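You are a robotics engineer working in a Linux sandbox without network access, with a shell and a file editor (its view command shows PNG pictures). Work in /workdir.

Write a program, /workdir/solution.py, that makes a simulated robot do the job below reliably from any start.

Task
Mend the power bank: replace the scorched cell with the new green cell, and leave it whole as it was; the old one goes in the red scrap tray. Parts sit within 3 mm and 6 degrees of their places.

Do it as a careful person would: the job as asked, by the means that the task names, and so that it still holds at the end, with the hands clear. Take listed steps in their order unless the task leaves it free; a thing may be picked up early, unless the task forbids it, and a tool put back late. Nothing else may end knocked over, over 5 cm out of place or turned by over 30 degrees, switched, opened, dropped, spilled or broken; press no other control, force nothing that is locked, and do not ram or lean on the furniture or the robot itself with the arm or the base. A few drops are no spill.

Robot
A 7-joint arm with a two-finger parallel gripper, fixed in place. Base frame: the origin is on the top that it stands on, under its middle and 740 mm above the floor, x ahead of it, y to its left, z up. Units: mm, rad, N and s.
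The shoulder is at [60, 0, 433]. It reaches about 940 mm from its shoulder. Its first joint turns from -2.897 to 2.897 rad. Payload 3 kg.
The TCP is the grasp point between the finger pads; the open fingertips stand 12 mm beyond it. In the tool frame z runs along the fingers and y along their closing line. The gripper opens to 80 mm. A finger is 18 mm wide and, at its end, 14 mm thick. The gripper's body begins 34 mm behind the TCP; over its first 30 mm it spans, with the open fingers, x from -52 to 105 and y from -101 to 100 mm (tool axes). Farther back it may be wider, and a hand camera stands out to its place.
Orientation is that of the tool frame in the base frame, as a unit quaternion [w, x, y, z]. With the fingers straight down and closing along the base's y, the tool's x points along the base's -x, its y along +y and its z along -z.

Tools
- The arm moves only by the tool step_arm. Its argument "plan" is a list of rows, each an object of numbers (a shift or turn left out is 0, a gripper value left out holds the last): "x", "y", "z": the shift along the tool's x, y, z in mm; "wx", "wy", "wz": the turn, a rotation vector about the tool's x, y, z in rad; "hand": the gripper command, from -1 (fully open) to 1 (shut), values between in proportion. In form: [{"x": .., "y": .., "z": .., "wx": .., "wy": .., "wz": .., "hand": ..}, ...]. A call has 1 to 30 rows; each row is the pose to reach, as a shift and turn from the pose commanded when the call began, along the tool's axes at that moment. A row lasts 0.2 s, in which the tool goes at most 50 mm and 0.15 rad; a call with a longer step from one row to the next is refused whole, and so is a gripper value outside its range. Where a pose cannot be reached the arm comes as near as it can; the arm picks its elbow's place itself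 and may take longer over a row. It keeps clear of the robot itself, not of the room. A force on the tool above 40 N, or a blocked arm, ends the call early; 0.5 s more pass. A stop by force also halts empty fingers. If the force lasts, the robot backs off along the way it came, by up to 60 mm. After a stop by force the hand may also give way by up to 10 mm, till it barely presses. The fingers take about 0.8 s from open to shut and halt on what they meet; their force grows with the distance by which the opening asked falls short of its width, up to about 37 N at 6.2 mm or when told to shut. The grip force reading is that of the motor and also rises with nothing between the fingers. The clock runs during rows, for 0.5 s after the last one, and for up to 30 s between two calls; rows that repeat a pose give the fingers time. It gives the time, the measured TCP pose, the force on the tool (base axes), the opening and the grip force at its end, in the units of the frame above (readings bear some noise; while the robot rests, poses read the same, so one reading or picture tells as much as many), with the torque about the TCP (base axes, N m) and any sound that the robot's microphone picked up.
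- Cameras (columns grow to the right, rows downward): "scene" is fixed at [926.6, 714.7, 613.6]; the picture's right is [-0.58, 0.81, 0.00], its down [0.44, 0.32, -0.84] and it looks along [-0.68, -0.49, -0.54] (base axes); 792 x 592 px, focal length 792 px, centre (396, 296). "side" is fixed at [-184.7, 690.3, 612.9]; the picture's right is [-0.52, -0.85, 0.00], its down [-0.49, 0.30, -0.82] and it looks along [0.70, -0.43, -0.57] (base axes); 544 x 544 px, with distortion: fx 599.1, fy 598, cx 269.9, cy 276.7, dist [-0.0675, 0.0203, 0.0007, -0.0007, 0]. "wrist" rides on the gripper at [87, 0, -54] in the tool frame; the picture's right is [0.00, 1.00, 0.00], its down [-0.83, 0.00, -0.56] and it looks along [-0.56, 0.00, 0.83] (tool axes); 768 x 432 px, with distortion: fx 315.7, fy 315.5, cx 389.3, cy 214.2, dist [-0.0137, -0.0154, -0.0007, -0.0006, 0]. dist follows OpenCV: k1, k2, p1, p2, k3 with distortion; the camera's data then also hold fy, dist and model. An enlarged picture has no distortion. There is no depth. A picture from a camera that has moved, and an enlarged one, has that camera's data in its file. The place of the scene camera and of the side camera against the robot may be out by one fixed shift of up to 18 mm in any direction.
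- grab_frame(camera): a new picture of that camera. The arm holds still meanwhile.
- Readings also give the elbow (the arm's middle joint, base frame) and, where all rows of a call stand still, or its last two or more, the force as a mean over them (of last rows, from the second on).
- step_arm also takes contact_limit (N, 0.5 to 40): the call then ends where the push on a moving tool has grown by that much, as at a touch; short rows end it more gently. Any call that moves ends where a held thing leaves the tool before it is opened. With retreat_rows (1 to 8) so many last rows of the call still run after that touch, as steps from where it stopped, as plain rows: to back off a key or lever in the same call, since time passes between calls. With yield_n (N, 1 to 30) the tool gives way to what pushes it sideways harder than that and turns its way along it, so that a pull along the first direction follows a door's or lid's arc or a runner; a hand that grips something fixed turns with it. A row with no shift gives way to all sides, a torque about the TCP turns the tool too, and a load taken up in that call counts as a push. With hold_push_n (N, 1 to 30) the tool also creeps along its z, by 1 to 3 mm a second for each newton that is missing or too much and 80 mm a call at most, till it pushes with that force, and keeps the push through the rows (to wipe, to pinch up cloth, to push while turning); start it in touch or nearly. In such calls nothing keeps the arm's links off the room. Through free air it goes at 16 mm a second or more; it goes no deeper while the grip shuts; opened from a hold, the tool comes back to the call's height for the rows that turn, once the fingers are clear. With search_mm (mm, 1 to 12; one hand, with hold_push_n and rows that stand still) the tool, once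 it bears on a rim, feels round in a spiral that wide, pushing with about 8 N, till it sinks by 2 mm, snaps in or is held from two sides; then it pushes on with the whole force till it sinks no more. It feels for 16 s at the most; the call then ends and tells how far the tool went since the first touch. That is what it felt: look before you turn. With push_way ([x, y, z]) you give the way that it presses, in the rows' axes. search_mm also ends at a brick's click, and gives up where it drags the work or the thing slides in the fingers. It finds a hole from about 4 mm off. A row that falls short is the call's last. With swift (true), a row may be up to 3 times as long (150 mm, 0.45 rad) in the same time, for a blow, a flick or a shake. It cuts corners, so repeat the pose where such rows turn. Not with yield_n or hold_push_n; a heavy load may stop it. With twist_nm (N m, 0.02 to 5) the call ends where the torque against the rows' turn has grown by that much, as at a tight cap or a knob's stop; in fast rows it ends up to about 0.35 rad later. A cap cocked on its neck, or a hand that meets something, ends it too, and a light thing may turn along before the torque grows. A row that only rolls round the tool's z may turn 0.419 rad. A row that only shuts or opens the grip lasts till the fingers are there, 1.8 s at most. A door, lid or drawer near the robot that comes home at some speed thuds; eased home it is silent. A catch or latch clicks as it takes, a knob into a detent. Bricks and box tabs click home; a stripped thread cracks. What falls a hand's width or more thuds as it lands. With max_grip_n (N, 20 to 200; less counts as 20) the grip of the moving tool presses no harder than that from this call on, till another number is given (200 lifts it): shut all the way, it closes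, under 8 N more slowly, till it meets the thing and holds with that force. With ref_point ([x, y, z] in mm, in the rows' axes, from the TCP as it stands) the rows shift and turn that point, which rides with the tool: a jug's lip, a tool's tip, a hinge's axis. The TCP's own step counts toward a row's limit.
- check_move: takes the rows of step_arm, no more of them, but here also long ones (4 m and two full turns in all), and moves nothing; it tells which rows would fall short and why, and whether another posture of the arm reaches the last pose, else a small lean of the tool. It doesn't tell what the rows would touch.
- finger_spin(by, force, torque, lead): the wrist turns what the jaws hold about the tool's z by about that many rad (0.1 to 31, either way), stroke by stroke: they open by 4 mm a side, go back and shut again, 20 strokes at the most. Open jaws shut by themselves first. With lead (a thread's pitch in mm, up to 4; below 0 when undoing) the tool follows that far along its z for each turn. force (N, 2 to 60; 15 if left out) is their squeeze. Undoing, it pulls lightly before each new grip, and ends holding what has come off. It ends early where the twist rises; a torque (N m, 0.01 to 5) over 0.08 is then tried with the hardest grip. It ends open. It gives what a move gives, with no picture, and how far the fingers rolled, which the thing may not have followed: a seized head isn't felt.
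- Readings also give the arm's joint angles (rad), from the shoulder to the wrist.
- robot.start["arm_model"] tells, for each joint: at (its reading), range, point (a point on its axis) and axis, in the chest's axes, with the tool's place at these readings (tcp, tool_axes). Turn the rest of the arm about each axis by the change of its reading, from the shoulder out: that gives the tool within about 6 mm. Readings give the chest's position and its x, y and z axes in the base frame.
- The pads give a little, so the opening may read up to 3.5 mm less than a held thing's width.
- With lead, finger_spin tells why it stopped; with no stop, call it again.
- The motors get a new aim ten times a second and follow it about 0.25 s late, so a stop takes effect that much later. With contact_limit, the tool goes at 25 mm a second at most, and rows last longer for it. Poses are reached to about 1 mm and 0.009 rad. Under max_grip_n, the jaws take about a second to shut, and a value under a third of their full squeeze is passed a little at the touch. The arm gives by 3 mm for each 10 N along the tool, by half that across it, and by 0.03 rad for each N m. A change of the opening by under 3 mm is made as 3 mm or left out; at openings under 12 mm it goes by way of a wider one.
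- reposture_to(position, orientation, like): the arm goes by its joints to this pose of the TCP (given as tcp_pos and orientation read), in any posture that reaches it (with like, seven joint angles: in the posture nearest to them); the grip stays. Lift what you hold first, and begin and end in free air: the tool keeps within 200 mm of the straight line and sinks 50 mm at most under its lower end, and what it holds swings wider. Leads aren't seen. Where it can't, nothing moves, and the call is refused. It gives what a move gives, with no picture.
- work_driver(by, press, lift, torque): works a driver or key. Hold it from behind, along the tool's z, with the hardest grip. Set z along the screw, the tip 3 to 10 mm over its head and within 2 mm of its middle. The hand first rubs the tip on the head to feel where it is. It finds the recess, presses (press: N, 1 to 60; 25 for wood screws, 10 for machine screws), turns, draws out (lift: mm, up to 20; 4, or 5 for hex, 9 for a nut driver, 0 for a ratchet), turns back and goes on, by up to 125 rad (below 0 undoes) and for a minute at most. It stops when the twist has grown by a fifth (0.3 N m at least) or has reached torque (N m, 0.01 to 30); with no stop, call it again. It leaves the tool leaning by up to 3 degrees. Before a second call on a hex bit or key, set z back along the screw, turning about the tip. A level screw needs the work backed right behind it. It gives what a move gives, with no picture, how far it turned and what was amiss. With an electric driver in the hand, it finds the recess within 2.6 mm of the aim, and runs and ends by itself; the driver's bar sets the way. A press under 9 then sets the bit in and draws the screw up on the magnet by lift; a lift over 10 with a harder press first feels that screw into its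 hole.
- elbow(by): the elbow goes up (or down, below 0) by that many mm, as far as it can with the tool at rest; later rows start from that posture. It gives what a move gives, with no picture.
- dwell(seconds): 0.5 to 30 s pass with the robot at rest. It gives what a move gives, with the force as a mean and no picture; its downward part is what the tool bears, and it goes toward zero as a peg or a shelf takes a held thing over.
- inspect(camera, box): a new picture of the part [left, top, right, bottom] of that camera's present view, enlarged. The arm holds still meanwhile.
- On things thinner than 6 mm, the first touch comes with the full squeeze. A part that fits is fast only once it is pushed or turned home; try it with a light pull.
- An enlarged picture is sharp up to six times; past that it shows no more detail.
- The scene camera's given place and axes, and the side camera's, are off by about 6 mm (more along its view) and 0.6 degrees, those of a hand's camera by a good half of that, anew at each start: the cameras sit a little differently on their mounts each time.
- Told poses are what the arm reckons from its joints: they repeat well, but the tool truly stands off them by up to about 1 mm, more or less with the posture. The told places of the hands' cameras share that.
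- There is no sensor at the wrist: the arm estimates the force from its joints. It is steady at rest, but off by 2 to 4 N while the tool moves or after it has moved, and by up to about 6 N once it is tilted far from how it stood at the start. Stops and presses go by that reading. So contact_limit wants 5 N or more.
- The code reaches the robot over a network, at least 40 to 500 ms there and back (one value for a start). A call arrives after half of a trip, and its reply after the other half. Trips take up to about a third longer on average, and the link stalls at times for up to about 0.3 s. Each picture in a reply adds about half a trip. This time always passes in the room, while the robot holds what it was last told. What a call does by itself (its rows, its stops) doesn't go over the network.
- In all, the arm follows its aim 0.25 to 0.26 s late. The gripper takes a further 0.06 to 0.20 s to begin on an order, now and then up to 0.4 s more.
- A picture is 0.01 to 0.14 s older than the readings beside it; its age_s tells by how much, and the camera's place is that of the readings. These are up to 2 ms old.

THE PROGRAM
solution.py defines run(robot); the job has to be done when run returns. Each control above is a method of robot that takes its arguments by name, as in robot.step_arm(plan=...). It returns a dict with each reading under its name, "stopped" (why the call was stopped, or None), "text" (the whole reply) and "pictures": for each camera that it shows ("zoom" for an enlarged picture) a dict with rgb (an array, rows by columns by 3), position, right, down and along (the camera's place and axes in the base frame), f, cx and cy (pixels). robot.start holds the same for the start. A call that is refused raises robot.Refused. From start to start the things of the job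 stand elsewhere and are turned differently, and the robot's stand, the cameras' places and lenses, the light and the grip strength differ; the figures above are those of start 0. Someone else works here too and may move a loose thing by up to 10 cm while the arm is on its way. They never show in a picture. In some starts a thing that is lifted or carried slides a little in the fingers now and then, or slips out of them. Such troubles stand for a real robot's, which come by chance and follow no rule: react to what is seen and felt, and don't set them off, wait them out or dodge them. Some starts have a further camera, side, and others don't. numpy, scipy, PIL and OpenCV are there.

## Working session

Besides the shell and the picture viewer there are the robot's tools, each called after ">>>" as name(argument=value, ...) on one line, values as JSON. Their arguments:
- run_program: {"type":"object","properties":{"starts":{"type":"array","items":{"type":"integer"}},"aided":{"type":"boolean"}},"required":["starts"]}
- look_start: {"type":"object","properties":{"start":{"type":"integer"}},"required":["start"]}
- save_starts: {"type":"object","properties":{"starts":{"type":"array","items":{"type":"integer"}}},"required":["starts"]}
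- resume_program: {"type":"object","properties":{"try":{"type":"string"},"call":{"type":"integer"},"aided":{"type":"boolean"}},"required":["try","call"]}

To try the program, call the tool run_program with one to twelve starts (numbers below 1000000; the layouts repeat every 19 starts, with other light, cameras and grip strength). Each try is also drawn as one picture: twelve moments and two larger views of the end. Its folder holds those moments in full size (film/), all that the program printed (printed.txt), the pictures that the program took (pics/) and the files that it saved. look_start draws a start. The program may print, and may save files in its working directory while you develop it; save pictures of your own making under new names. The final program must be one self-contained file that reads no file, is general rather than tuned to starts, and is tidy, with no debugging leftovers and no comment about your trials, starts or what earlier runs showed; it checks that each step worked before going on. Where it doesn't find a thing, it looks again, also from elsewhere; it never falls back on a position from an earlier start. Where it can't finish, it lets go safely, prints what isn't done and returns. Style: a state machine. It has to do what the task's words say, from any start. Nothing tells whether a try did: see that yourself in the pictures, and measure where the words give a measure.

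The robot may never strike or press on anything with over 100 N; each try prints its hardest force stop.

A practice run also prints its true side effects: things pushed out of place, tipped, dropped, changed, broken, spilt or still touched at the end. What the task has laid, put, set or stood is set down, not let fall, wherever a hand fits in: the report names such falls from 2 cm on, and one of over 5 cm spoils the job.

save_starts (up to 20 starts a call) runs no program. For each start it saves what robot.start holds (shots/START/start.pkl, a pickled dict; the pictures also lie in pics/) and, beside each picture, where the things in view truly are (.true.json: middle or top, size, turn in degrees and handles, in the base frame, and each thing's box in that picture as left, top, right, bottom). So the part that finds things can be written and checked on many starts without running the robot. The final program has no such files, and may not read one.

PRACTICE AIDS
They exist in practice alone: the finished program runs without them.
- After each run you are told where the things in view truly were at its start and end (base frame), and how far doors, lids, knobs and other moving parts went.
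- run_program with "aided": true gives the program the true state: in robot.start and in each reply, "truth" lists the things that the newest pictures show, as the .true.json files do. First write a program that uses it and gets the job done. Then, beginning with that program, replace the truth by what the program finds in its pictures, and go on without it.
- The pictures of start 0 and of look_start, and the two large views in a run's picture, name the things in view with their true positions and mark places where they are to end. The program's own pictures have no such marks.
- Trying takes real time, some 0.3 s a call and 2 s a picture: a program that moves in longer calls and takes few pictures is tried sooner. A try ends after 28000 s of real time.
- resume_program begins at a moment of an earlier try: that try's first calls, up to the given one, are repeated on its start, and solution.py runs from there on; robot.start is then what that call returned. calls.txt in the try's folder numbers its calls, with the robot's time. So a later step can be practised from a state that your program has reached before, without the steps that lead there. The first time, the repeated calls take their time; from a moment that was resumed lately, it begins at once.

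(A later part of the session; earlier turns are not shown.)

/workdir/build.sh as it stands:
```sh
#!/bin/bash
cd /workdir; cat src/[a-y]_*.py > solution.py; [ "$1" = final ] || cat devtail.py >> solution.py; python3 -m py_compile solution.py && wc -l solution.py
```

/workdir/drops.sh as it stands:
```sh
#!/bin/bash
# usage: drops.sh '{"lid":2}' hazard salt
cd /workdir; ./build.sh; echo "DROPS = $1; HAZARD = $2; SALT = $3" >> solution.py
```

```bash
cd /workdir && sed -n 1,330p src/f_job.py
```

```text
# ------------------------------------------------------------- handling parts

HOVER = 45.0                            # the last look is from this far back
CARRY_HEIGHT = TRAVEL_FLOOR - MAT + 3
LOOSE = [8, 8, 4, 0.05, 0.1, 0.2]       # how unsure a spotted pose is
FALLEN = [8, 8, 8, 0.3, 0.3, 0.2]       # and that of a part that may have fallen
IN_HAND = [4, 1, 4, 0.03, 0.2, 0.03]    # how a part may shift in the fingers


class Handling(Bench):
    """Finding, taking and setting down parts."""

    def __init__(self, arm):
        super().__init__(arm)
        self.misses = []                # the tool poses of grips that have failed

    def freedom(self, part, spread):
        return np.multiply(spread, [1, 1, 1, not self.is_cell(part), 1, 1])

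    def surroundings(self, part, pose, margin):
        return pose @ box_points(part.low - [margin, margin, 0], part.high + [margin, margin, 0], 200)

    def candidates(self, pictures, part, frame, half_size, pitch):
        """Fits of the part to pictures, the best first. It may have fallen on other things."""
        spots = []
        for rise in [0] if part is self.tray else range(0, 61, 12):
            level = self.board.p[2] + MAT + part.middle[2] - part.low[2] + rise
            plan = Plan(pictures, frame, half_size, level, pitch)
            base, limits = (self.board, (380, 240)) if rise < 30 else (self.bank, (110, 80))
            local = base.inverse @ plan.points
            allowed = (np.abs(local[..., :2]) < limits).all(2) & (local[..., 1] > -185)
            spots += [(-score, pose) for score, pose in plan.spot(part.shape, allowed)]
        fits, tried = [], []
        for spot in cheapest_first(spots):
            sight = unit(spot.p - pictures[0].camera.p)
            if all(np.linalg.norm(np.cross(sight, spot.p - other)) > 12 for other in tried):
                tried.append(spot.p)
                for posture in part.postures:
                    fit = fit_shape(pictures, part.shape, spot @ posture @ Pose(-part.middle),
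                                    self.freedom(part, FALLEN), 8)
                    if self.may_be(part, fit.pose, pictures):
                        fits.append(fit)
            if len(tried) == 5 or any(fit.support > 0.8 for fit in fits):
                break
        return sorted(fits, key=lambda fit: -fit.support)

    def may_be(self, part, pose, pictures):
        """Rules out sunken poses, other colours, and the bank's sound cell."""
        depth = -clearance(pose @ part.points, placed([BOARD, TABLE], self.board))
        twins = self.sound_cells() if part is self.new else []
        return (depth < (5 if len(pictures) > 1 else 18)
                and has_colours(pictures[0], part.shape, pose)
                and (part is not self.strap or has_strap_face(pictures[0], pose))
                and all(np.linalg.norm(twin.p - pose.p) > 12 for twin in twins))

    def study(self, part, guess):
        """Look closely at where the part should be, if need be from two sides.

        Tells whether it is there or near by.
        """
        arm, distance = self.arm, 130 + part.high[0] + 30 * bool(self.arm.load)
        self.view(guess.p, distance)
        views = [arm.look(self.surroundings(part, guess, 30))]
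        fit = fit_shape(views, part.shape, guess, self.freedom(part, LOOSE))
        if not (fit.support > 0.75 and self.levelled(part, fit.pose)
                and self.may_be(part, fit.pose, views)):
            views = [arm.look()]
            aside = heading(arm.aim) - np.sign(polar(arm.aim)[2]) * np.pi / 2
            self.view(guess.p, distance, aside, 0.1)
            views.append(arm.look())
            fits = self.candidates(views, part, flat(*guess.p), (130, 130), 1.5)
            if not fits or fits[0].support < 0.45:
                return False
            fit = fits[0]
        pose = self.levelled(part, fit.pose) or fit.pose
        if not self.is_cell(part) and pose.R[:, 0] @ (part.pose or guess).R[:, 0] < 0:
            pose = pose @ HALF_TURN
        part.pose, part.views = (part is self.lid and face_lid(views[0], pose)) or pose, views
        return True

    def overviews(self):
        """Pictures of the whole board from one place after another."""
        for x, y, yaw in [(-120, 0, np.pi / 2), (120, 0, np.pi / 2), (-220, 40, 0),
                          (220, 40, np.pi), (0, 60, -np.pi / 2)]:
            self.view(self.board @ [x, y, MAT], 330, self.board.yaw + yaw)
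            yield self.arm.look()

    def find(self, part):
        """Find the part where it was, or else anywhere on and round the board."""
        if part.pose is not None and self.study(part, part.pose):
            return
        for picture in self.overviews():
            for fit in self.candidates([picture], part, self.board, (380, 240), 2.0)[:1]:
                if fit.support > 0.3 and self.study(part, fit.pose):
                    return
        raise Missing(f"the {part.name} is not to be found")

    def confirm(self, part):
        """Check from where the hand is that the part has stayed, and refine its pose."""
        views = [self.arm.look(self.surroundings(part, part.pose, 12))]
        level = self.levelled(part, part.pose)
        if level:
            fit = fit_shape(views, part.shape, level, [3, 3, 0, 0, 0, 0.1], 4)
        else:
            views += part.views[:2]
            fit = fit_shape(views, part.shape, part.pose, self.freedom(part, [3, 3, 3, 0.1, 0.1, 0.1]), 4)
        if fit.support < 0.4:
            part.views = []
            raise Setback(f"the {part.name} is not where it was expected")
        part.pose, part.views = fit.pose, views

    def levelled(self, part, pose):
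        """The pose made exact, if the part lies flat on the board or in its place; else None."""
        pose = rolled_up(pose) if self.is_cell(part) else pose
        heights = [MAT - part.low[2]]
        if part.home and span(pose.p, (self.bank @ part.home).p) < 5:
            heights.append(part.home.p[2])
        for z in self.bank.p[2] + np.array(heights):
            if abs(pose.p[2] - z) < 2.5 and pose.tilt < 0.05:
                return flat(*pose.p[:2], z, pose.yaw)
        return None

    def sight_bank(self):
        """The pose of the open bank, as it looks from where the hand is."""
        fit = fit_shape([self.arm.look(self.bank @ VISE[0].points)], OPEN_BANK, self.bank,
                        [1, 1, 0, 0, 0, 0.015 * (self.arm.load is not self.lid)], 4)
        if fit.support < 0.45 or span(fit.pose.p, self.bank.p) > 2.5:
            self.find_bank()
            raise Setback("the vise was not where it was expected")
        return fit.pose

    def find_bank(self):
        """Find the vise anew, and with it what lies on it."""
        for distance, swing in [(260, 0), (360, np.pi / 2), (360, -np.pi / 2)]:
            self.view(self.bank.p, distance, heading(self.arm.aim) + swing)
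            picture = self.arm.look()
            plan = Plan([picture], self.bank, (220, 220), self.bank.p[2] + 20, 2.0)
            near = np.linalg.norm(plan.points - self.bank.p, axis=2) < 115
            for guess in [self.bank] + [pose for _, pose in plan.spot(VISE, near)]:
                yaw = self.bank.yaw + wrap(guess.yaw - self.bank.yaw, np.pi)
                fit = fit_shape([picture], OPEN_BANK, flat(*guess.p[:2], self.bank.p[2], yaw),
                                [8, 8, 0, 0, 0, 0.2], 10)
                if fit.support > 0.75:
                    for part in (self.lid, self.strap, self.old, self.new):
                        if part.pose is not None and self.over_bank(part):
                            part.pose = fit.pose @ self.bank.inverse @ part.pose
                    self.bank = fit.pose
                    return

    def measure_hold(self):
        """See how the part sits in the fingers; an unclear picture changes nothing."""
        arm, part = self.arm, self.arm.load
        guess = arm.pose @ arm.hold
        picture = arm.look(self.surroundings(part, guess, 5))
        lengthwise = abs(arm.hold.R[0, 0]) > 0.5
        spread = self.freedom(part, IN_HAND if lengthwise else [1, 4, 4, 0, 0.03, 0.03])
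        fit = fit_shape([picture], part.shape, guess, spread, 4)
        for pitch in (0, 0.25, -0.25):
            if fit.support < 0.65:
                other = fit_shape([picture], part.shape, arm.pose @ turn(y=pitch) @ arm.hold, spread, 10)
                if other.support > fit.support + 0.15:
                    fit = other
        if fit.support > 0.4:
            hold = arm.pose.inverse @ fit.pose
            arm.hold = rolled_up(hold, -UP) if self.is_cell(part) else hold

    def grasp_pose(self, part, grip):
        pose = rolled_up(part.pose) if self.is_cell(part) else part.pose
        return pose @ grip.pose @ Pose(-self.arm.offset)

    def approach(self, part, grips):
        """Go to just above the part, for the best grip that is free and in reach."""
        arm, boxes, options = self.arm, self.obstacles(part), []
        for grip in grips:
            grasp = self.grasp_pose(part, grip)
            if grasp.R[2, 2] > -0.65:
                continue
            hover = grasp @ Pose([0, 0, -HOVER])
            hover += UP * max(TRAVEL_FLOOR + 2 - headroom(hover, arm.width), 0)
            tools = [pose @ Pose(arm.offset) for pose in [hover] + leg(hover, grasp, 8, 1)]
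            gap = self.room_for_hand(tools, grip.opening, boxes)
            closing = np.concatenate([tools[-1] @ both_fingers(opening)
                                      for opening in np.linspace(grip.width + 2, grip.opening, 4)])
            if gap is not None and (gap > -8 if self.over_bank(part)
                                    else gap > 0.5 and clearance(closing, boxes) > 0):
                near = [miss for miss in self.misses if np.linalg.norm(miss.p - grasp.p) < 50]
                alike = [miss for miss in near if np.linalg.norm(miss.p - grasp.p) < 7
                         and abs(miss.R[:, 1] @ grasp.R[:, 1]) > 0.95]
                risk = max(4 - gap, 0) * (1 + len(near)) + 3 * len(alike)
                reversal = bool(part.grip) and grip.pose.R[0, 0] * part.grip.pose.R[0, 0] < 0
                cost = grip.cost + risk + 2 * strain(grasp) + 0.9 * reversal + 0.1 * abs(polar(grasp)[2])
                options.append((cost, (grip, hover, grasp)))
        for grip, hover, grasp in cheapest_first(options):
            way = self.route(hover, grasp)
            if way:
                arm.follow(*way)
                return grip
        raise Setback(f"there is no way to grip the {part.name}")

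    def grasp(self, part, grip):
        """From above the part: go down round it and shut the fingers."""
        arm, grasp = self.arm, self.grasp_pose(part, grip)
        self.misses.append(grasp)
        part.views = []
        arm.jaws(grip.opening)
        back = grasp @ Pose([0, 0, (grip.pose.inverse @ part.points)[:, 2].min() - FINGERTIP - 4])
        arm.follow(back)
        if not arm.feel(grasp.p - back.p, 7, 3):
            arm.settle(grasp, (1.5, 0.6, 0.5))
        elif np.linalg.norm(arm.pose.p - grasp.p) < 2:
            arm.step([arm.pose + UP * 0.6])
        else:
            raise Setback(f"the fingers met something on the way to the {part.name}")
        arm.jaws(0)
        if abs(arm.width - grip.width) > 2:
            arm.jaws(grip.opening)
            raise Setback(f"the fingers missed the {part.name}")
        self.misses.pop()
        part.width = arm.width
        arm.load, arm.hold = part, Pose(arm.offset) @ grip.pose.inverse
        arm.snapped = False
        arm.follow(arm.pose)

    def lift(self, height):
        """Draw the held part straight up, out of its catch if it has one."""
        self.arm.step([self.arm.aim + UP * z for z in np.arange(1, 9) * 1.5])
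        self.arm.follow(self.arm.aim + UP * (height - 12))
        self.measure_hold()

    def take(self, part):
        """Pick up a part that has just been found."""
        grip = self.approach(part, part.grips)
        self.confirm(part)
        lowest = (part.pose @ part.points)[:, 2].min()
        self.grasp(part, grip)
        self.lift(max(TRAVEL_FLOOR + 3 - lowest, 18))

    def carry(self, pose, height, *then):
        """Bring the held part to so high over the pose. Tells whether there is a way."""
        tool = pose @ self.arm.hold.inverse
        way = self.route(tool + UP * height, tool, *then)
        if way:
            self.arm.follow(*way)
            self.measure_hold()
        return bool(way)

    def set_down(self, pose, opening):
        """From above the pose: lower the held part till it bears, and let go."""
        arm, part = self.arm, self.arm.load
        tool = pose @ arm.hold.inverse
        arm.follow(tool.at_height(arm.aim.p[2]))
        if not arm.feel(UP * (tool.p[2] + 6 - arm.aim.p[2]), 7, 5):
            arm.feel(-UP * 14, 5)
        if arm.pose.p[2] > tool.p[2] + 7:
            self.blocked.append(Box(pose, part.low, part.high))
            arm.follow(tool + UP * (CARRY_HEIGHT + 15))
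            raise Setback(f"something is in the way of the {part.name}")
        self.let_go(opening)

    def let_go(self, opening):
        arm = self.arm
        arm.step([arm.pose + UP * 0.3])
        arm.release(opening)
        arm.follow(arm.aim @ Pose([0, 0, -HOVER]))

    def park(self):
        """Set the held part down on a free place of the board."""
        part = self.arm.load
        for posture, lying in self.set_down_postures(part):
            tried = []
            for pose, regrasp in self.free_places(part, posture, lying):
                if len(tried) < 25 and all(span(pose.p, other.p) > 35 or angle_between(pose, other) > 0.1
                                           for other in tried):
                    if self.carry(pose, CARRY_HEIGHT, regrasp):
                        return self.set_down(pose, min(part.width + 14, WIDE_OPEN))
                    tried.append(pose)
        raise Setback(f"there is no place for the {part.name}")

    def press_home(self, part):
        """Press on the middle of the lid or strap with the shut fingertips."""
        arm = self.arm
        self.approach(part, either_way(Pose([0, 0, FINGERTIP]), 0, 0))
        arm.jaws(0)
        arm.feel(-UP * (HOVER - 6), 7, 5)
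        arm.feel(-UP * 22, 28, 1.0)
        arm.follow(arm.aim + UP * HOVER)
        part.views = []


# -------------------------------------------------------------------- the job

CALIBRATION_VIEWS = [                   # wrist turn, pitch, sidestep, distance
    (-1.7, 0.5, 80, 190), (-0.9, 0.0, -80, 170), (0.0, 0.5, -100, 170), (0.0, -0.1, 90, 170),
    (1.0, 0.3, 0, 150), (1.8, 0.0, 60, 170), (1.8, 0.55, -70, 200)]
LID_CLEAR = 33.0                        # so high over its place a part is clear of the bank
STRAP_CLEAR = 19.0
NUDGES = [(0, 0), (0.5, 0.6), (-0.5, -0.6), (0, 0), (0.7, -0.5), (-0.7, 0.5),
          (0, 1.2), (0, -1.2), (1.5, 0), (-1.5, 0)]


class Job(Handling):
    """The state machine. Each state does one step and names the next one."""

    STEPS = {
        "survey": "finding the power bank",
        "calibrate": "measuring the power bank",
        "take_stock": "finding the new cell and the scrap tray",
        "remove_lid": "taking off the lid",
        "read_bay": "telling which cell is scorched",
        "remove_strap": "taking off the strap",
        "scrap_old_cell": "putting the scorched cell in the scrap tray",
        "insert_new_cell": "putting in the new cell",
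        "fit_strap": "putting the strap back",
        "fit_lid": "putting the lid back",
        "final_check": "checking the result",
    }
    TRIES = 14                          # for each step
    SEARCHES = 5                        # vain ones, in all

    def __init__(self, robot):
        super().__init__(Arm(robot))
        self.robot = robot

    def run(self):
        state, tries, searches = "survey", Counter(), 0
        while state != "done" and tries[state] < self.TRIES and searches < self.SEARCHES:
            tries[state] += 1
            try:
```

```bash
cd /workdir && sed -n 330,640p src/f_job.py
```

```text
            try:
                state = getattr(self, state)()
            except (Setback, self.robot.Refused) as trouble:
                print(f"While {self.STEPS[state]}: {trouble}.")
                searches += isinstance(trouble, Missing)
                self.back_off()
        self.withdraw()
        if state == "done":
            print("The power bank is mended and the scorched cell is in the scrap tray.")
        else:
            names = list(self.STEPS)
            print("Not done:", "; ".join(self.STEPS[name] for name in names[names.index(state):]))

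    def back_off(self):
        """After a setback: rise clear of everything, keeping what is held."""
        arm = self.arm
        lowest = (arm.pose @ self.hand_points())[:, 2].min()
        with suppress(Setback, self.robot.Refused):
            if lowest < 70:
                arm.follow(arm.pose @ Pose([0, 0, -min(70 - lowest, 25)]) + UP * max(45 - lowest, 0))
        with suppress(Setback, self.robot.Refused):
            self.unwind()

    def withdraw(self):
        """Set down whatever is still held, and take the hand away."""
        arm = self.arm
        for _ in range(3):
            with suppress(Setback, self.robot.Refused):
                if arm.load:
                    self.park()
                break
            self.back_off()
        with suppress(Setback, self.robot.Refused):
            if arm.load:
                arm.feel(-UP * arm.pose.p[2], 7, 5)
                self.let_go(min(arm.width + 10, WIDE_OPEN))
            arm.follow(arm.aim.at_height(max(arm.aim.p[2], 220)))

    # The states, in their order.

    def survey(self):
        """Find the closed bank and which way it points."""
        arm = self.arm
        arm.jaws(WIDE_OPEN)
        for rough in self.sightings():
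            self.view(rough.p, 250, polar(rough)[1], 0.45)
            picture = arm.look().balance()
            for guess in spot_closed_bank(picture)[:1]:
                picture = arm.look(self.surroundings(self.lid, guess, 20))
                fit = fit_shape([picture], LID, guess, [10, 10, 5, 0, 0, 0.2], 12)
                lid = face_lid(picture, fit.pose)
                if fit.support > 0.5 and lid:
                    self.board = self.bank = lid @ LID_HOME.inverse
                    self.lid.pose = lid
                    return "calibrate"
        raise Missing("no power bank is in sight")

    def sightings(self):
        """Rough places of the lid: from the fixed cameras, then from a sweep of the hand's."""
        for name in ("scene", "side"):
            if name in self.robot.start["pictures"]:
                data = self.robot.grab_frame(camera=name)["pictures"][name]
                yield from spot_closed_bank(Picture(data, Eye()).balance())[:1]
        for bearing in np.radians([30, -30, 80, -80]):
            target = flat(*SHOULDER[:2], 0, bearing) @ [450, 0, 0]
            self.view(target, 480, bearing, 0.45)
            yield from spot_closed_bank(self.arm.look().balance())[:1]

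    def calibrate(self):
        """Fit the hand camera's error and the bank's pose to views from all round."""
        pictures, bearing = [], polar(self.bank)[1]
        for twist, pitch, sidestep, distance in CALIBRATION_VIEWS:
            yaw = bearing + np.pi / 4 + twist
            target = (self.bank @ LID_HOME).p + turn(z=yaw) @ [0, sidestep, 0]
            self.view(target, distance, yaw, pitch)
            pictures.append(self.arm.look(self.bank @ box_points((-85, -50, MAT), (85, 50, 50), 200)))
        fit = Fit(self.bank, 0)
        for shape, reach in [(CLOSED_BANK[2:3], 22), (CLOSED_BANK, 6), (CLOSED_BANK, 2)]:
            fit = fit_shape(pictures, shape, fit.pose,
                            [8, 8, 6, 0, 0, 0.05, 5, 5, 5, 0.01, 0.01, 0.01], reach)
        if fit.support < 0.6:
            self.arm.eye.error = Pose()
            self.find_bank()
            raise Setback("the views of the bank don't agree")
        self.board = self.bank = fit.pose
        for part in (self.lid, self.strap):
            part.pose = self.bank @ part.home
        return "take_stock"

    def take_stock(self):
        """Make sure of the new cell and the tray before the bank is opened."""
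        for picture in self.overviews():
            for part in (self.new, self.tray):
                if part.pose is None:
                    fits = self.candidates([picture], part, self.board, (380, 240), 2.0)
                    if fits and fits[0].support > 0.5:
                        part.pose = fits[0].pose
            if self.new.pose is not None and self.tray.pose is not None:
                return "remove_lid"
        for part in (self.new, self.tray):
            self.find(part)
        return "remove_lid"

    def remove_lid(self):
        self.remove(self.lid, LID_CLEAR)
        return "read_bay"

    def read_bay(self):
        """The scorched cell is the one that is not green."""
        self.view(self.bank @ [5, 0, 45], 170)
        bank = self.sight_bank()
        picture = self.arm.look(bank @ VISE[0].points)
        wrapper = box_points((-18, -6, 7), (0, 6, 7), 1.5)
        green = [picture.sample(picture.colour("green"), picture.project(bank @ seat @ wrapper)).mean()
                 for seat in SEATS]
        if abs(green[0] - green[1]) < 0.15:
            raise Setback("the cells look alike")
        self.old.home = self.new.home = SEATS[int(np.argmin(green))]
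        for part in (self.old, self.strap):
            part.pose, part.views = self.bank @ part.home, [picture]
        return "remove_strap"

    def remove_strap(self):
        self.remove(self.strap, STRAP_CLEAR)
        return "scrap_old_cell"

    def remove(self, part, height):
        """Pull a part off the bank and park it."""
        if not self.arm.load:
            if not part.views:
                self.find(part)
            if self.is_home(part):
                self.pull_off(part, height)
            else:
                self.find_bank()
                self.find(part)
                if self.is_home(part):
                    raise Setback("the vise has been moved")
                if not self.over_bank(part):
                    return
                self.take(part)
        self.park()
        self.confirm(part)

    def pull_off(self, part, height):
        """Lift the lid or strap out of its catch, noting just where it sat."""
        arm = self.arm
        part.grip = self.approach(part, [grip for grip in part.grips if grip.cost == 0])
        self.confirm(part)
        self.grasp(part, part.grip)
        self.measure_hold()
        arm.offset[1] = arm.hold.p[1]
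        seated = arm.pose @ arm.hold
        seated = seated @ Pose([(seated.inverse @ part.pose).p[0] / 2, 0, 0])
        self.lift(height)
        home = self.sight_bank().inverse @ seated
        if np.linalg.norm(home.p - part.home.p) < 2.5 and home.tilt < 0.025:
            part.home = home

    def scrap_old_cell(self):
        arm, old = self.arm, self.old
        self.find(self.tray)
        if not arm.load:
            if not old.views:
                if self.tray_is_filled():
                    return "final_check" if self.is_home(self.lid) else "insert_new_cell"
                self.find(old)
            if self.is_home(old):
                self.draw_old_cell()
            else:
                self.take(old)
        middle = self.tray.pose @ [0, 0, TRAY_FLOOR + CELL_RADIUS]
        poses = sorted((flat(*middle, self.tray.pose.yaw + yaw) for yaw in (0, np.pi)),
                       key=lambda pose: abs(polar(pose @ arm.hold.inverse)[2] - polar(arm.aim)[2]))
        pose = next((pose for pose in poses if self.carry(pose, 34)), None)
        if pose is None:
            raise Setback("the scrap tray is out of reach")
        self.confirm(self.tray)
        if span(self.tray.pose.p, middle) > 6:
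            raise Setback("the scrap tray has been moved")
        self.set_down(pose, old.width + 9)
        return "scrap_old_cell"

    def tray_is_filled(self):
        """Whether the picture just taken of the tray shows a cell on its floor."""
        tray, picture = self.tray.pose, self.tray.views[0]
        height = tray.p[2] + TRAY_FLOOR + CELL_RADIUS
        plan = Plan([picture], flat(*tray.p, tray.yaw), (54, 32), height, 1.0)
        inside = (np.abs(tray.inverse @ plan.points)[..., :2] < [46, 24]).all(2)
        for contrast, guess in plan.spot(SCRAP, inside):
            fit = fit_shape([picture], SCRAP, guess @ Pose([-5, 0, 0]), [8, 8, 4, 0, 0.1, 0.2], 8)
            if contrast > 0.33 and abs(fit.pose.p[2] - height) < 10:
                self.old.pose = fit.pose
                return True
        return False

    def draw_old_cell(self):
        """Take the scorched cell out of its seat, after feeling how deep it lies."""
        arm, old = self.arm, self.old
        old.pose = self.bank @ old.home
        grip = self.approach(old, bay_grips(old.home))
        self.new.grip = max(self.new.grips[:2], key=lambda other: other.pose.R[0, 0] * grip.pose.R[0, 0])
        old.pose = self.sight_bank() @ old.home
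        touch = self.grasp_pose(old, grip) @ Pose([0, 0, -BAY_DEPTH - CELL_RADIUS])
        arm.jaws(0)
        arm.follow(touch @ Pose([0, 0, -6]))
        if arm.feel(touch.R[:, 2] * 12, 5, 1.0):
            arm.offset[2] -= np.clip((touch.inverse @ arm.pose).p[2], -3, 3)
        arm.follow(touch @ Pose([0, 0, -7]))
        self.grasp(old, grip)
        self.lift(22)

    def insert_new_cell(self):
        arm, new = self.arm, self.new
        if not arm.load:
            self.find(new)
            if self.is_home(new, 8) and self.cells_match():
                return "fit_strap"
            self.take(new)
        seat = new.home @ lean(new.home)
        if not (self.fits_bay() and self.carry(self.bank @ seat, 26) and self.fits_bay()):
            self.park()
            raise Setback("the new cell has to be gripped anew")
        tool = self.sight_bank() @ seat @ arm.hold.inverse
        too_deep = max(FINGERTIP + arm.offset[2] - arm.hold.p[2] - BAY_DEPTH, 0)
        arm.follow(tool + UP * 16)
        arm.feel(-UP * (16 - too_deep), 5)
        self.let_go(BAY_OPENING)
        return "insert_new_cell"

    def cells_match(self):
        """Whether the new cell lies as the sound one does, seen from aslant."""
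        new = self.new
        self.view(new.pose.p, 130, pitch=0.0)
        picture = self.arm.look(self.bank @ box_points((-25, -32, 35), (55, 32, 55), 100))
        ends = np.array([[-30, 0, 0], [30, 0, 0]])
        errors = {}
        for seat in SEATS:
            fit = fit_shape([picture], new.shape, self.bank @ seat, [3, 3, 3, 0, 0.1, 0.1], 5)
            errors[seat] = fit.pose @ ends - (self.bank @ seat) @ ends
            if fit.support < 0.5:
                return False
        return np.linalg.norm(np.subtract(*errors.values()), axis=1).max() < 2.5

    def fits_bay(self):
        """Whether the cell is so held that the fingers pass the clips and the post."""
        hold = self.arm.hold
        return abs(hold.R[0, 0]) > 0.992 and abs(hold.inverse.p[0] - BAY_GRIP_X) < 7

    def fit_strap(self):
        self.refit(self.strap, STRAP_CLEAR, 11)
        return "fit_lid"

    def fit_lid(self):
        self.refit(self.lid, LID_CLEAR, 22)
        return "final_check"

    def refit(self, part, height, free):
        """Put a part back and press it till it snaps. Till `free` over its place it meets nothing."""
        arm = self.arm
        if not arm.load:
            self.find(part)
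            if not self.is_home(part):
                self.take(part)
        if arm.load:
            if arm.hold.R[2, 2] > -0.97 or not self.carry(self.bank @ part.home, height):
                self.park()
                raise Setback(f"the {part.name} has to be gripped anew")
            bank = self.sight_bank()
            for nudge in NUDGES:
                tool = bank @ Pose([*nudge, 0]) @ part.home @ arm.hold.inverse
                arm.follow(tool + UP * free)
                arm.feel(-UP * (free + 4), 7)
                if arm.pose.p[2] < tool.p[2] + 3:
                    break
                arm.follow(arm.pose.at_height(tool.p[2] + free))
                self.measure_hold()
            else:
                raise Setback(f"the {part.name} catches on the way down")
            arm.feel(-UP * 15, 24, 1.0)
            self.let_go(part.width + 12)
            self.confirm(part)
        if not arm.snapped:
            self.press_home(part)
        self.find(part)
        if not self.is_home(part, 2.5):
            raise Setback(f"the {part.name} is not in its place")

    def final_check(self):
        self.find(self.tray)
        if not self.tray_is_filled():
            self.old.views = []
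            return "scrap_old_cell"
        self.find(self.lid)
        return "done" if self.is_home(self.lid) else "fit_lid"


def run(robot):
    Job(robot).run()
```

```bash
cd /workdir && cat runs/036_start0/printed.txt | head -30; echo ------; cat runs/036_start16/printed.txt | head -30; cat lg.sh st.sh; grep -n "SETBACK\|DROP" runs/036_start0/log.txt runs/036_start16/log.txt
```

```text
While taking off the lid: the lid has left the fingers.
While taking off the strap: the strap has left the fingers.
While putting the strap back: there is no way to grip the strap.
While putting the strap back: there is no way to grip the strap.
While putting the strap back: the strap has to be gripped anew.
The power bank is mended and the scorched cell is in the scrap tray.
------
While taking off the strap: the strap has left the fingers.
While putting the strap back: the strap has to be gripped anew.
While putting the strap back: the strap has to be gripped anew.
While putting the strap back: the strap has to be gripped anew.
While putting the strap back: the strap has to be gripped anew.
While putting the strap back: the strap has to be gripped anew.
While putting the lid back: the lid has left the fingers.
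The power bank is mended and the scorched cell is in the scrap tray.
#!/bin/bash
# lg.sh run from to : compact log
grep -v "   step\|   check\|  fit \|\]  [a-z_]* *[a-z ]*$" runs/$1/log.txt | awk -v a=$2 -v b=$3 '{n=substr($1,2)+0} n>=a && n<=b' | cut -c1-${4:-140}
#!/bin/bash
awk -v a=$2 -v b=$3 '{n=substr($1,2)+0} n>=a && n<=b' runs/$1/log.txt | cut -c1-${4:-170}
runs/036_start0/log.txt:66:[48] DROP lid row 4 of 10
runs/036_start0/log.txt:68:[48] SETBACK the lid has left the fingers
runs/036_start0/log.txt:168:[107] DROP strap row 1 of 9
runs/036_start0/log.txt:170:[107] SETBACK the strap has left the fingers
runs/036_start0/log.txt:408:[226] SETBACK there is no way to grip the strap
runs/036_start0/log.txt:445:[234] SETBACK there is no way to grip the strap
runs/036_start0/log.txt:501:[266] SETBACK the strap has to be gripped anew
runs/036_start16/log.txt:105:[76] DROP strap row 3 of 9
runs/036_start16/log.txt:107:[76] SETBACK the strap has left the fingers
runs/036_start16/log.txt:312:[186] SETBACK the strap has to be gripped anew
runs/036_start16/log.txt:363:[214] SETBACK the strap has to be gripped anew
runs/036_start16/log.txt:414:[242] SETBACK the strap has to be gripped anew
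runs/036_start16/log.txt:466:[271] SETBACK the strap has to be gripped anew
runs/036_start16/log.txt:518:[300] SETBACK the strap has to be gripped anew
runs/036_start16/log.txt:603:[350] DROP lid row 6 of 10
runs/036_start16/log.txt:605:[350] SETBACK the lid has left the fingers
```

```bash
cd /workdir && ./drops.sh '{"scorched cell":1,"new cell":1}' 0.08 77 && tail -2 solution.py
```

```text
1729 solution.py
    pickle.dump((_fits, _screens), open("fits.pkl", "wb"))
DROPS = {"scorched cell":1,"new cell":1}; HAZARD = 0.08; SALT = 77
```

>>> run_program(starts=[2,5,10,12,13,15,18,1,8,16], aided=true)

```text
start 2: the program ran to its end; ended at 251 s after 240 calls; force stops 0; side effects: none; picture: runs/037_start2/film.png
truly, at the start (base frame, mm): green cell middle [214.0, 267.0, 15.0], turned -85.0 degrees; power bank lid middle [425.0, 280.0, 49.0], turned -180.0 degrees; red scrap tray top [240.0, 365.0, 10.0], turned -180.0 degrees; power bank leaflet middle [401.0, -27.0, 133.0], turned 172.0 degrees; clamped power bank middle [425.0, 280.0, 29.0], turned -180.0 degrees; blue job board middle [425.0, 265.0, 9.0], turned -180.0 degrees; scrap tray middle [240.0, 365.0, 19.0], turned -180.0 degrees
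truly, at the end (base frame, mm): green cell middle [441.0, 295.0, 45.0], turned 180.0 degrees; power bank lid middle [425.0, 280.0, 49.0], turned -180.0 degrees; scorched cell middle [240.0, 367.0, 19.0], turned 180.0 degrees; red scrap tray top [240.0, 365.0, 10.0], turned 180.0 degrees; clamped power bank middle [425.0, 280.0, 29.0], turned -180.0 degrees; blue job board middle [425.0, 265.0, 9.0], turned -180.0 degrees; scrap tray middle [240.0, 365.0, 19.0], turned 180.0 degrees; power bank leaflet middle [401.0, -27.0, 133.0], turned 172.0 degrees
While putting the scorched cell in the scrap tray: the scorched cell has left the fingers.
While putting in the new cell: the new cell has left the fingers.
The power bank is mended and the scorched cell is in the scrap tray.

start 5: the program ran to its end; ended at 358 s after 313 calls; force stops 0; side effects: none; picture: runs/037_start5/film.png
truly, at the start (base frame, mm): green cell middle [241.0, 280.0, 15.0], turned 134.0 degrees; power bank lid middle [475.0, 280.0, 49.0], turned -180.0 degrees; red scrap tray top [290.0, 365.0, 10.0], turned -180.0 degrees; clamped power bank middle [475.0, 280.0, 29.0], turned -180.0 degrees; blue job board middle [475.0, 265.0, 9.0], turned -180.0 degrees; scrap tray middle [290.0, 365.0, 19.0], turned -180.0 degrees
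truly, at the end (base frame, mm): green cell middle [492.0, 295.0, 45.0], turned 180.0 degrees; power bank lid middle [475.0, 280.0, 49.0], turned -180.0 degrees; scorched cell middle [290.0, 362.0, 19.0], turned -180.0 degrees; red scrap tray top [290.0, 365.0, 10.0], turned 180.0 degrees; clamped power bank middle [475.0, 280.0, 29.0], turned 180.0 degrees; blue job board middle [475.0, 265.0, 9.0], turned 180.0 degrees; scrap tray middle [290.0, 365.0, 19.0], turned 180.0 degrees; power bank leaflet middle [585.0, -38.0, 133.0], turned 172.0 degrees
While putting the scorched cell in the scrap tray: the scorched cell has left the fingers.
While putting in the new cell: the new cell has left the fingers.
While putting in the new cell: the new cell has to be gripped anew.
While putting the lid back: the lid is not where it was expected.
While putting the lid back: the lid is not where it was expected.
The power bank is mended and the scorched cell is in the scrap tray.

start 10: the program ran to its end; ended at 325 s after 268 calls; force stops 0; side effects: none; picture: runs/037_start10/film.png
truly, at the start (base frame, mm): green cell middle [247.0, 254.0, 15.0], turned 16.0 degrees; power bank lid middle [475.0, 280.0, 49.0], turned -180.0 degrees; red scrap tray top [290.0, 365.0, 10.0], turned -180.0 degrees; power bank leaflet middle [539.0, -22.0, 133.0], turned -175.0 degrees; clamped power bank middle [475.0, 280.0, 29.0], turned -180.0 degrees; blue job board middle [475.0, 265.0, 9.0], turned -180.0 degrees; scrap tray middle [290.0, 365.0, 19.0], turned -180.0 degrees
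truly, at the end (base frame, mm): green cell middle [491.0, 296.0, 45.0], turned -180.0 degrees; power bank lid middle [475.0, 280.0, 49.0], turned 180.0 degrees; scorched cell middle [291.0, 362.0, 19.0], turned 180.0 degrees; red scrap tray top [290.0, 365.0, 10.0], turned 180.0 degrees; clamped power bank middle [475.0, 280.0, 29.0], turned -180.0 degrees; blue job board middle [475.0, 265.0, 9.0], turned 180.0 degrees; scrap tray middle [290.0, 365.0, 19.0], turned 180.0 degrees; power bank leaflet middle [539.0, -22.0, 133.0], turned -175.0 degrees
While putting the scorched cell in the scrap tray: the scorched cell has left the fingers.
While putting the lid back: the lid has left the fingers.
The power bank is mended and the scorched cell is in the scrap tray.

start 12: the program ran to its end; ended at 315 s after 349 calls; force stops 0; side effects: none; picture: runs/037_start12/film.png
truly, at the start (base frame, mm): green cell middle [187.0, 266.0, 15.0], turned -28.0 degrees; power bank lid middle [425.0, 280.0, 49.0], turned -180.0 degrees; red scrap tray top [240.0, 365.0, 10.0], turned -180.0 degrees; scrap tray middle [240.0, 365.0, 19.0], turned -180.0 degrees; clamped power bank middle [425.0, 280.0, 29.0], turned -180.0 degrees; blue job board middle [425.0, 265.0, 9.0], turned -180.0 degrees
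truly, at the end (base frame, mm): green cell middle [441.0, 295.0, 45.0], turned -180.0 degrees; power bank lid middle [425.0, 280.0, 49.0], turned -180.0 degrees; scorched cell middle [240.0, 362.0, 19.0], turned -180.0 degrees; red scrap tray top [240.0, 365.0, 10.0], turned -180.0 degrees; clamped power bank middle [425.0, 280.0, 29.0], turned -180.0 degrees; blue job board middle [425.0, 265.0, 9.0], turned -180.0 degrees; scrap tray middle [240.0, 365.0, 19.0], turned -180.0 degrees; power bank leaflet middle [505.0, -23.0, 133.0], turned 175.0 degrees
While putting in the new cell: the new cell has to be gripped anew.
While putting the lid back: the lid is not where it was expected.
The power bank is mended and the scorched cell is in the scrap tray.

start 13: the program ran to its end; ended at 360 s after 243 calls; force stops 0; side effects: pb cell old on the floor; pb cell old was dropped, not set down; picture: runs/037_start13/film.png
truly, at the start (base frame, mm): green cell middle [259.0, 257.0, 15.0], turned -98.0 degrees; power bank lid middle [475.0, 280.0, 49.0], turned -180.0 degrees; red scrap tray top [290.0, 365.0, 10.0], turned -180.0 degrees; scrap tray middle [290.0, 365.0, 19.0], turned -180.0 degrees; clamped power bank middle [475.0, 280.0, 29.0], turned -180.0 degrees; blue job board middle [475.0, 265.0, 9.0], turned -180.0 degrees
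truly, at the end (base frame, mm): green cell middle [491.0, 264.0, 45.0], turned -180.0 degrees; green cell middle [259.0, 257.0, 15.0], turned -98.0 degrees; cell strap middle [367.0, 267.0, 14.0], turned 180.0 degrees; power bank lid middle [643.0, 304.0, 20.0], turned 180.0 degrees; red scrap tray top [290.0, 365.0, 10.0], turned -180.0 degrees; clamped power bank middle [475.0, 280.0, 29.0], turned -180.0 degrees; blue job board middle [475.0, 265.0, 9.0], turned -180.0 degrees; scrap tray middle [290.0, 365.0, 19.0], turned -180.0 degrees; power bank leaflet middle [488.0, -27.0, 133.0], turned 174.0 degrees
While putting the scorched cell in the scrap tray: the scorched cell has left the fingers.
While putting the scorched cell in the scrap tray: the scorched cell is not to be found.
While putting the scorched cell in the scrap tray: the scorched cell is not to be found.
While putting the scorched cell in the scrap tray: the scorched cell is not to be found.
While putting the scorched cell in the scrap tray: the scorched cell is not to be found.
While putting the scorched cell in the scrap tray: the scorched cell is not to be found.
Not done: putting the scorched cell in the scrap tray; putting in the new cell; putting the strap back; putting the lid back; checking the result

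start 15: the program ran to its end; ended at 937 s after 731 calls; force stops 0; side effects: none; picture: runs/037_start15/film.png
truly, at the start (base frame, mm): green cell middle [250.0, 243.0, 17.0], turned -25.0 degrees; power bank lid middle [475.0, 280.0, 49.0], turned -180.0 degrees; red scrap tray top [290.0, 365.0, 10.0], turned -180.0 degrees; power bank leaflet middle [378.0, -24.0, 133.0], turned 174.0 degrees; clamped power bank middle [475.0, 280.0, 29.0], turned -180.0 degrees; blue job board middle [475.0, 265.0, 9.0], turned -180.0 degrees
truly, at the end (base frame, mm): green cell middle [491.0, 264.0, 45.0], turned 180.0 degrees; green cell middle [91.0, 70.0, 9.0], turned -50.0 degrees; cell strap middle [366.0, 268.0, 14.0], turned -180.0 degrees; power bank lid middle [642.0, 304.0, 20.0], turned -180.0 degrees; scorched cell middle [289.0, 362.0, 19.0], turned -180.0 degrees; red scrap tray top [290.0, 365.0, 10.0], turned 180.0 degrees; clamped power bank middle [475.0, 280.0, 29.0], turned 180.0 degrees; blue job board middle [475.0, 265.0, 9.0], turned 180.0 degrees; scrap tray middle [290.0, 365.0, 19.0], turned 180.0 degrees; power bank leaflet middle [378.0, -24.0, 133.0], turned 174.0 degrees
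While putting in the new cell: the new cell has left the fingers.
While putting in the new cell: there is no place to look from.
While putting in the new cell: there is no place to look from.
While putting in the new cell: there is no place to look from.
While putting in the new cell: the new cell is not to be found.
While putting in the new cell: there is no place to look from.
While putting in the new cell: the new cell is not to be found.
While putting in the new cell: the new cell is not to be found.
While putting in the new cell: the new cell is not to be found.
While putting in the new cell: there is no place to look from.
While putting in the new cell: the new cell is not to be found.
Not done: putting in the new cell; putting the strap back; putting the lid back; checking the result

start 18: the program ran to its end; ended at 258 s after 248 calls; force stops 0; side effects: none; picture: runs/037_start18/film.png
truly, at the start (base frame, mm): green cell middle [479.0, 391.0, 15.0], turned -71.0 degrees; power bank lid middle [475.0, 280.0, 49.0], turned -180.0 degrees; red scrap tray top [290.0, 365.0, 10.0], turned -180.0 degrees; power bank leaflet middle [407.0, -38.0, 133.0], turned 178.0 degrees; clamped power bank middle [475.0, 280.0, 29.0], turned -180.0 degrees; blue job board middle [475.0, 265.0, 9.0], turned -180.0 degrees; scrap tray middle [290.0, 365.0, 19.0], turned -180.0 degrees
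truly, at the end (base frame, mm): green cell middle [492.0, 296.0, 45.0], turned -180.0 degrees; power bank lid middle [475.0, 280.0, 49.0], turned -180.0 degrees; scorched cell middle [288.0, 361.0, 19.0], turned -180.0 degrees; red scrap tray top [290.0, 365.0, 10.0], turned -180.0 degrees; clamped power bank middle [475.0, 280.0, 29.0], turned -180.0 degrees; blue job board middle [475.0, 265.0, 9.0], turned -180.0 degrees; scrap tray middle [290.0, 365.0, 19.0], turned -180.0 degrees; power bank leaflet middle [407.0, -38.0, 133.0], turned 178.0 degrees
While putting in the new cell: the new cell has left the fingers.
The power bank is mended and the scorched cell is in the scrap tray.

start 1: the program ran to its end; ended at 196 s after 205 calls; force stops 0; side effects: none; picture: runs/037_start1/film.png
truly, at the start (base frame, mm): green cell middle [293.0, -49.0, 15.0], turned -162.0 degrees; power bank lid middle [499.0, -173.0, 49.0], turned 135.0 degrees; red scrap tray top [428.0, 18.0, 10.0], turned 135.0 degrees; scrap tray middle [428.0, 18.0, 19.0], turned 135.0 degrees; clamped power bank middle [499.0, -173.0, 29.0], turned 135.0 degrees; blue job board middle [488.0, -184.0, 9.0], turned 135.0 degrees
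truly, at the end (base frame, mm): green cell middle [499.0, -195.0, 45.0], turned 135.0 degrees; green cell middle [359.0, -80.0, 17.0], turned 178.0 degrees; cell strap middle [405.0, -115.0, 14.0], turned 135.0 degrees; power bank lid middle [635.0, -275.0, 20.0], turned 135.0 degrees; scorched cell middle [428.0, 17.0, 19.0], turned 135.0 degrees; red scrap tray top [428.0, 18.0, 10.0], turned 135.0 degrees; scrap tray middle [428.0, 18.0, 19.0], turned 135.0 degrees; clamped power bank middle [499.0, -173.0, 29.0], turned 135.0 degrees; blue job board middle [488.0, -184.0, 9.0], turned 135.0 degrees; power bank leaflet middle [329.0, -427.0, 133.0], turned 129.0 degrees
While putting the scorched cell in the scrap tray: the scorched cell has left the fingers.
While putting in the new cell: the new cell has left the fingers.
While putting in the new cell: there is no way to grip the new cell.
While putting in the new cell: there is no way to grip the new cell.
While putting in the new cell: there is no way to grip the new cell.
While putting in the new cell: there is no way to grip the new cell.
While putting in the new cell: there is no way to grip the new cell.
While putting in the new cell: there is no way to grip the new cell.
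While putting in the new cell: there is no way to grip the new cell.
While putting in the new cell: there is no way to grip the new cell.
While putting in the new cell: there is no way to grip the new cell.
While putting in the new cell: there is no way to grip the new cell.
While putting in the new cell: there is no way to grip the new cell.
While putting in the new cell: there is no way to grip the new cell.
While putting in the new cell: there is no way to grip the new cell.
Not done: putting in the new cell; putting the strap back; putting the lid back; checking the result

start 8: the program ran to its end; ended at 300 s after 229 calls; force stops 0; side effects: none; picture: runs/037_start8/film.png
truly, at the start (base frame, mm): green cell middle [248.0, 211.0, 15.0], turned 42.0 degrees; power bank lid middle [475.0, 280.0, 49.0], turned -180.0 degrees; red scrap tray top [290.0, 365.0, 10.0], turned -180.0 degrees; clamped power bank middle [475.0, 280.0, 29.0], turned -180.0 degrees; blue job board middle [475.0, 265.0, 9.0], turned -180.0 degrees; power bank leaflet middle [456.0, -24.0, 133.0], turned -175.0 degrees; scrap tray middle [290.0, 365.0, 19.0], turned -180.0 degrees
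truly, at the end (base frame, mm): green cell middle [491.0, 295.0, 45.0], turned 180.0 degrees; power bank lid middle [475.0, 280.0, 49.0], turned -180.0 degrees; scorched cell middle [290.0, 366.0, 19.0], turned -180.0 degrees; red scrap tray top [290.0, 365.0, 10.0], turned -180.0 degrees; clamped power bank middle [475.0, 280.0, 29.0], turned 180.0 degrees; blue job board middle [475.0, 265.0, 9.0], turned -180.0 degrees; scrap tray middle [290.0, 365.0, 19.0], turned -180.0 degrees; power bank leaflet middle [456.0, -24.0, 133.0], turned -175.0 degrees
The power bank is mended and the scorched cell is in the scrap tray.

start 16: the program ran to its end; ended at 255 s after 236 calls; force stops 0; side effects: none; picture: runs/037_start16/film.png
truly, at the start (base frame, mm): green cell middle [262.0, -6.0, 15.0], turned -122.0 degrees; power bank lid middle [463.0, -138.0, 49.0], turned 135.0 degrees; red scrap tray top [392.0, 53.0, 10.0], turned 135.0 degrees; clamped power bank middle [463.0, -138.0, 29.0], turned 135.0 degrees; scrap tray middle [392.0, 53.0, 19.0], turned 135.0 degrees; blue job board middle [453.0, -148.0, 9.0], turned 135.0 degrees; power bank leaflet middle [232.0, -331.0, 133.0], turned 136.0 degrees
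truly, at the end (base frame, mm): green cell middle [486.0, -138.0, 45.0], turned 135.0 degrees; power bank lid middle [463.0, -138.0, 49.0], turned 135.0 degrees; scorched cell middle [393.0, 54.0, 19.0], turned 135.0 degrees; red scrap tray top [392.0, 53.0, 10.0], turned 135.0 degrees; clamped power bank middle [463.0, -138.0, 29.0], turned 135.0 degrees; blue job board middle [453.0, -149.0, 9.0], turned 135.0 degrees; scrap tray middle [392.0, 53.0, 19.0], turned 135.0 degrees; power bank leaflet middle [232.0, -331.0, 133.0], turned 136.0 degrees
While putting in the new cell: the new cell has left the fingers.
The power bank is mended and the scorched cell is in the scrap tray.
```

```bash
cd /workdir && ./lg.sh 036_start0 205 300 170; echo -----; ./lg.sh 036_start16 150 320 170
```

```text
[207]    TRUTH {'green cell': ([491.0, 296.0, 71.0], -180.0, 22)}
[207]   hold [-4.37  0.9   7.33] [0.   0.13 0.24]
[207]   carry -> True [15.96, 14.83, 44.4, -22.0, 0.0, -0.02]
[213] INSERT_NEW_CELL
[216]    TRUTH {'green cell': ([491.0, 295.0, 45.0], 180.0, 15)}
[216]   found new cell [16.24, 15.0, 44.4, 0.0, 0.0, -0.04]
[219]   cells_match -> True
[219] FIT_STRAP
[222]    TRUTH {'cell strap': ([347.0, 207.0, 15.0], -170.0, 26)}
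[223]    TRUTH {'cell strap': ([346.0, 207.0, 15.0], -170.0, 26)}
[226]   found strap [-129.21, -76.75, 22.48, 24.01, -9.96, 10.03]
[226] SETBACK there is no way to grip the strap
[227] FIT_STRAP
[234]   found strap [-129.14, -76.69, 22.22, 23.08, -5.64, 11.78]
[234] SETBACK there is no way to grip the strap
[235] FIT_STRAP
[242]   found strap [-128.93, -76.66, 22.05, 22.39, 0.03, 14.34]
[245]   grip [ 0.    0.    4.5  -2.22 -2.22 -0.  ] [14.5 25.   1.5]
[255]    TRUTH {'cell strap': ([345.0, 207.0, 54.0], -167.0, 25)}
[255]   hold [0.97 0.62 4.36] [  0.    -0.29 -90.34]
[255]   carry -> False [30.06, -0.25, 60.66, 0.07, 0.37, 0.26]
[260]    TRUTH {'cell strap': ([403.0, 364.0, 51.0], 135.0, 6)}
[260]   hold [ 1.38 -0.58  4.15] [ -0.    -0.29 -90.15]
[260]   carry -> True [-72.0, 84.0, 21.7, 0.0, 0.0, -45.0]
[266] SETBACK the strap has to be gripped anew
[267] FIT_STRAP
[270]    TRUTH {'cell strap': ([404.0, 363.0, 14.0], 135.0, 0)}
[270]   found strap [-71.25, 83.03, 21.7, 0.0, 0.0, -44.72]
[273]   grip [0.   0.   3.6  0.   3.14 0.  ] [47. 60.  0.]
[283]    TRUTH {'cell strap': ([405.0, 364.0, 52.0], 135.0, 2)}
[283]   hold [0.32 0.9  3.62] [-1.24  0.48  0.37]
[286]    TRUTH {'cell strap': ([506.0, 280.0, 73.0], -180.0, 0)}
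[286]   hold [-0.34  0.94  3.98] [-1.4   0.53  0.2 ]
[286]   carry -> True [30.06, -0.25, 60.66, 0.07, 0.37, 0.26]
[287]    TRUTH {'cell strap': ([506.0, 280.0, 73.0], -179.0, 0)}
[294]    TRUTH {'cell strap': ([506.0, 280.0, 53.0], -180.0, 0)}
[297]   found strap [31.14, 0.13, 60.66, 0.0, 0.0, 0.16]
[297] FIT_LID
[300]   found lid [168.21, 24.21, 33.1, 0.0, 0.0, -0.12]
-----
[150] INSERT_NEW_CELL
[153]    TRUTH {'green cell': ([486.0, -138.0, 45.0], 135.0, 30)}
[153]   found new cell [16.48, 15.46, 44.4, 0.0, 0.0, 0.26]
[156]   cells_match -> True
[156] FIT_STRAP
[163]   found strap [-110.08, -4.0, 5.91, -179.99, 0.16, -29.46]
[165]   grip [  0.    22.   -13.5   -0.    -0.     1.57] [14.5 25.   9. ]
[176]    TRUTH {'cell strap': ([383.0, -62.0, 51.0], -73.0, 179)}
[176]   hold [-23.65  -0.58  15.14] [180.     0.17  89.04]
[180]    TRUTH {'cell strap': ([572.0, -234.0, 79.0], 45.0, 179)}
[180]   hold [-23.66   1.3   14.93] [180.     0.02  89.65]
[180]   carry -> True [144.76, 11.97, 33.1, 180.0, 0.0, 90.14]
[186] SETBACK the strap has to be gripped anew
[186] FIT_STRAP
[189]    TRUTH {'cell strap': ([574.0, -233.0, 42.0], 46.0, 180)}
[193]   found strap [145.36, 11.75, 33.58, 179.39, -1.19, 90.95]
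[195]   grip [  2.86   0.   -16.01  -1.28  -0.     2.87] [47.   56.    8.16]
[205]    TRUTH {'cell strap': ([573.0, -232.0, 60.0], 46.0, 179)}
[205]   hold [-9.93  0.09 13.34] [179.68 -42.65   0.43]
[208]    TRUTH {'cell strap': ([577.0, -230.0, 84.0], 47.0, 106)}
[208]   hold [-10.21  -0.16  12.57] [179.46 -51.92   0.3 ]
[208]   carry -> True [144.73, 23.97, 43.47, 180.0, -72.81, 90.14]
[214] SETBACK the strap has to be gripped anew
[214] FIT_STRAP
[217]    TRUTH {'cell strap': ([583.0, -223.0, 42.0], 47.0, 180)}
[221]   found strap [144.65, 25.35, 32.96, -178.81, -2.85, 91.61]
[223]   grip [ -4.49   0.   -15.54  -0.44  -0.     3.11] [47.   56.    9.28]
[233]    TRUTH {'cell strap': ([582.0, -222.0, 59.0], 46.0, 180)}
[233]   hold [-8.94 -0.5  14.88] [179.93 -15.41   0.44]
[236]    TRUTH {'cell strap': ([539.0, -95.0, 52.0], 45.0, 180)}
[236]   hold [-9.02 -0.36 14.82] [-179.89  -15.63    0.39]
[236]   carry -> True [24.0, 84.0, 6.0, 180.0, 0.0, 90.0]
[242] SETBACK the strap has to be gripped anew
[243] FIT_STRAP
[246]    TRUTH {'cell strap': ([540.0, -95.0, 14.0], 45.0, 180)}
[250]   found strap [24.36, 84.44, 6.13, -179.07, 1.35, 90.01]
[252]   grip [  1.94   0.   -16.18  -1.18  -0.     2.91] [47.  56.   8.3]
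[262]    TRUTH {'cell strap': ([539.0, -95.0, 52.0], 45.0, 177)}
[262]   hold [-9.08  0.02 12.79] [179.97 -43.99  -0.06]
[265]    TRUTH {'cell strap': ([577.0, -230.0, 84.0], 47.0, 105)}
[265]   hold [-9.34  0.11 11.77] [-179.2   -51.13   -0.53]
[265]   carry -> True [144.73, 23.97, 43.47, 180.0, -72.81, 90.14]
[271] SETBACK the strap has to be gripped anew
[271] FIT_STRAP
[274]    TRUTH {'cell strap': ([575.0, -234.0, 41.0], -133.0, 74), 'power bank lid': ([600.0, -241.0, 20.0], 135.0, 0)}
[278]   found strap [146.59, 19.06, 42.86, -3.75, -73.94, -84.66]
[280]   grip [11.91  0.    2.98 -3.05 -0.    0.75] [47.   56.    4.52]
[290]    TRUTH {'cell strap': ([574.0, -233.0, 59.0], -133.0, 74)}
[290]   hold [-9.88 -0.26  8.58] [   0.33  -27.49 -179.86]
[294]    TRUTH {'cell strap': ([582.0, -225.0, 79.0], -90.0, 0)}
[294]   hold [-8.7   0.12  7.97] [   0.09  -27.25 -179.78]
[294]   carry -> True [144.73, 23.97, 48.8, 0.0, 0.0, -44.86]
[300] SETBACK the strap has to be gripped anew
[300] FIT_STRAP
[303]    TRUTH {'cell strap': ([582.0, -224.0, 42.0], -90.0, 0)}
[307]   found strap [145.46, 23.95, 48.76, -0.98, 3.22, -45.22]
[309]   grip [0.   0.   3.6  0.   3.14 0.  ] [47. 60.  0.]
[319]    TRUTH {'cell strap': ([583.0, -224.0, 59.0], -90.0, 0)}
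[319]   hold [-0.5  -0.54  4.48] [-0.32 -1.73  0.13]
```

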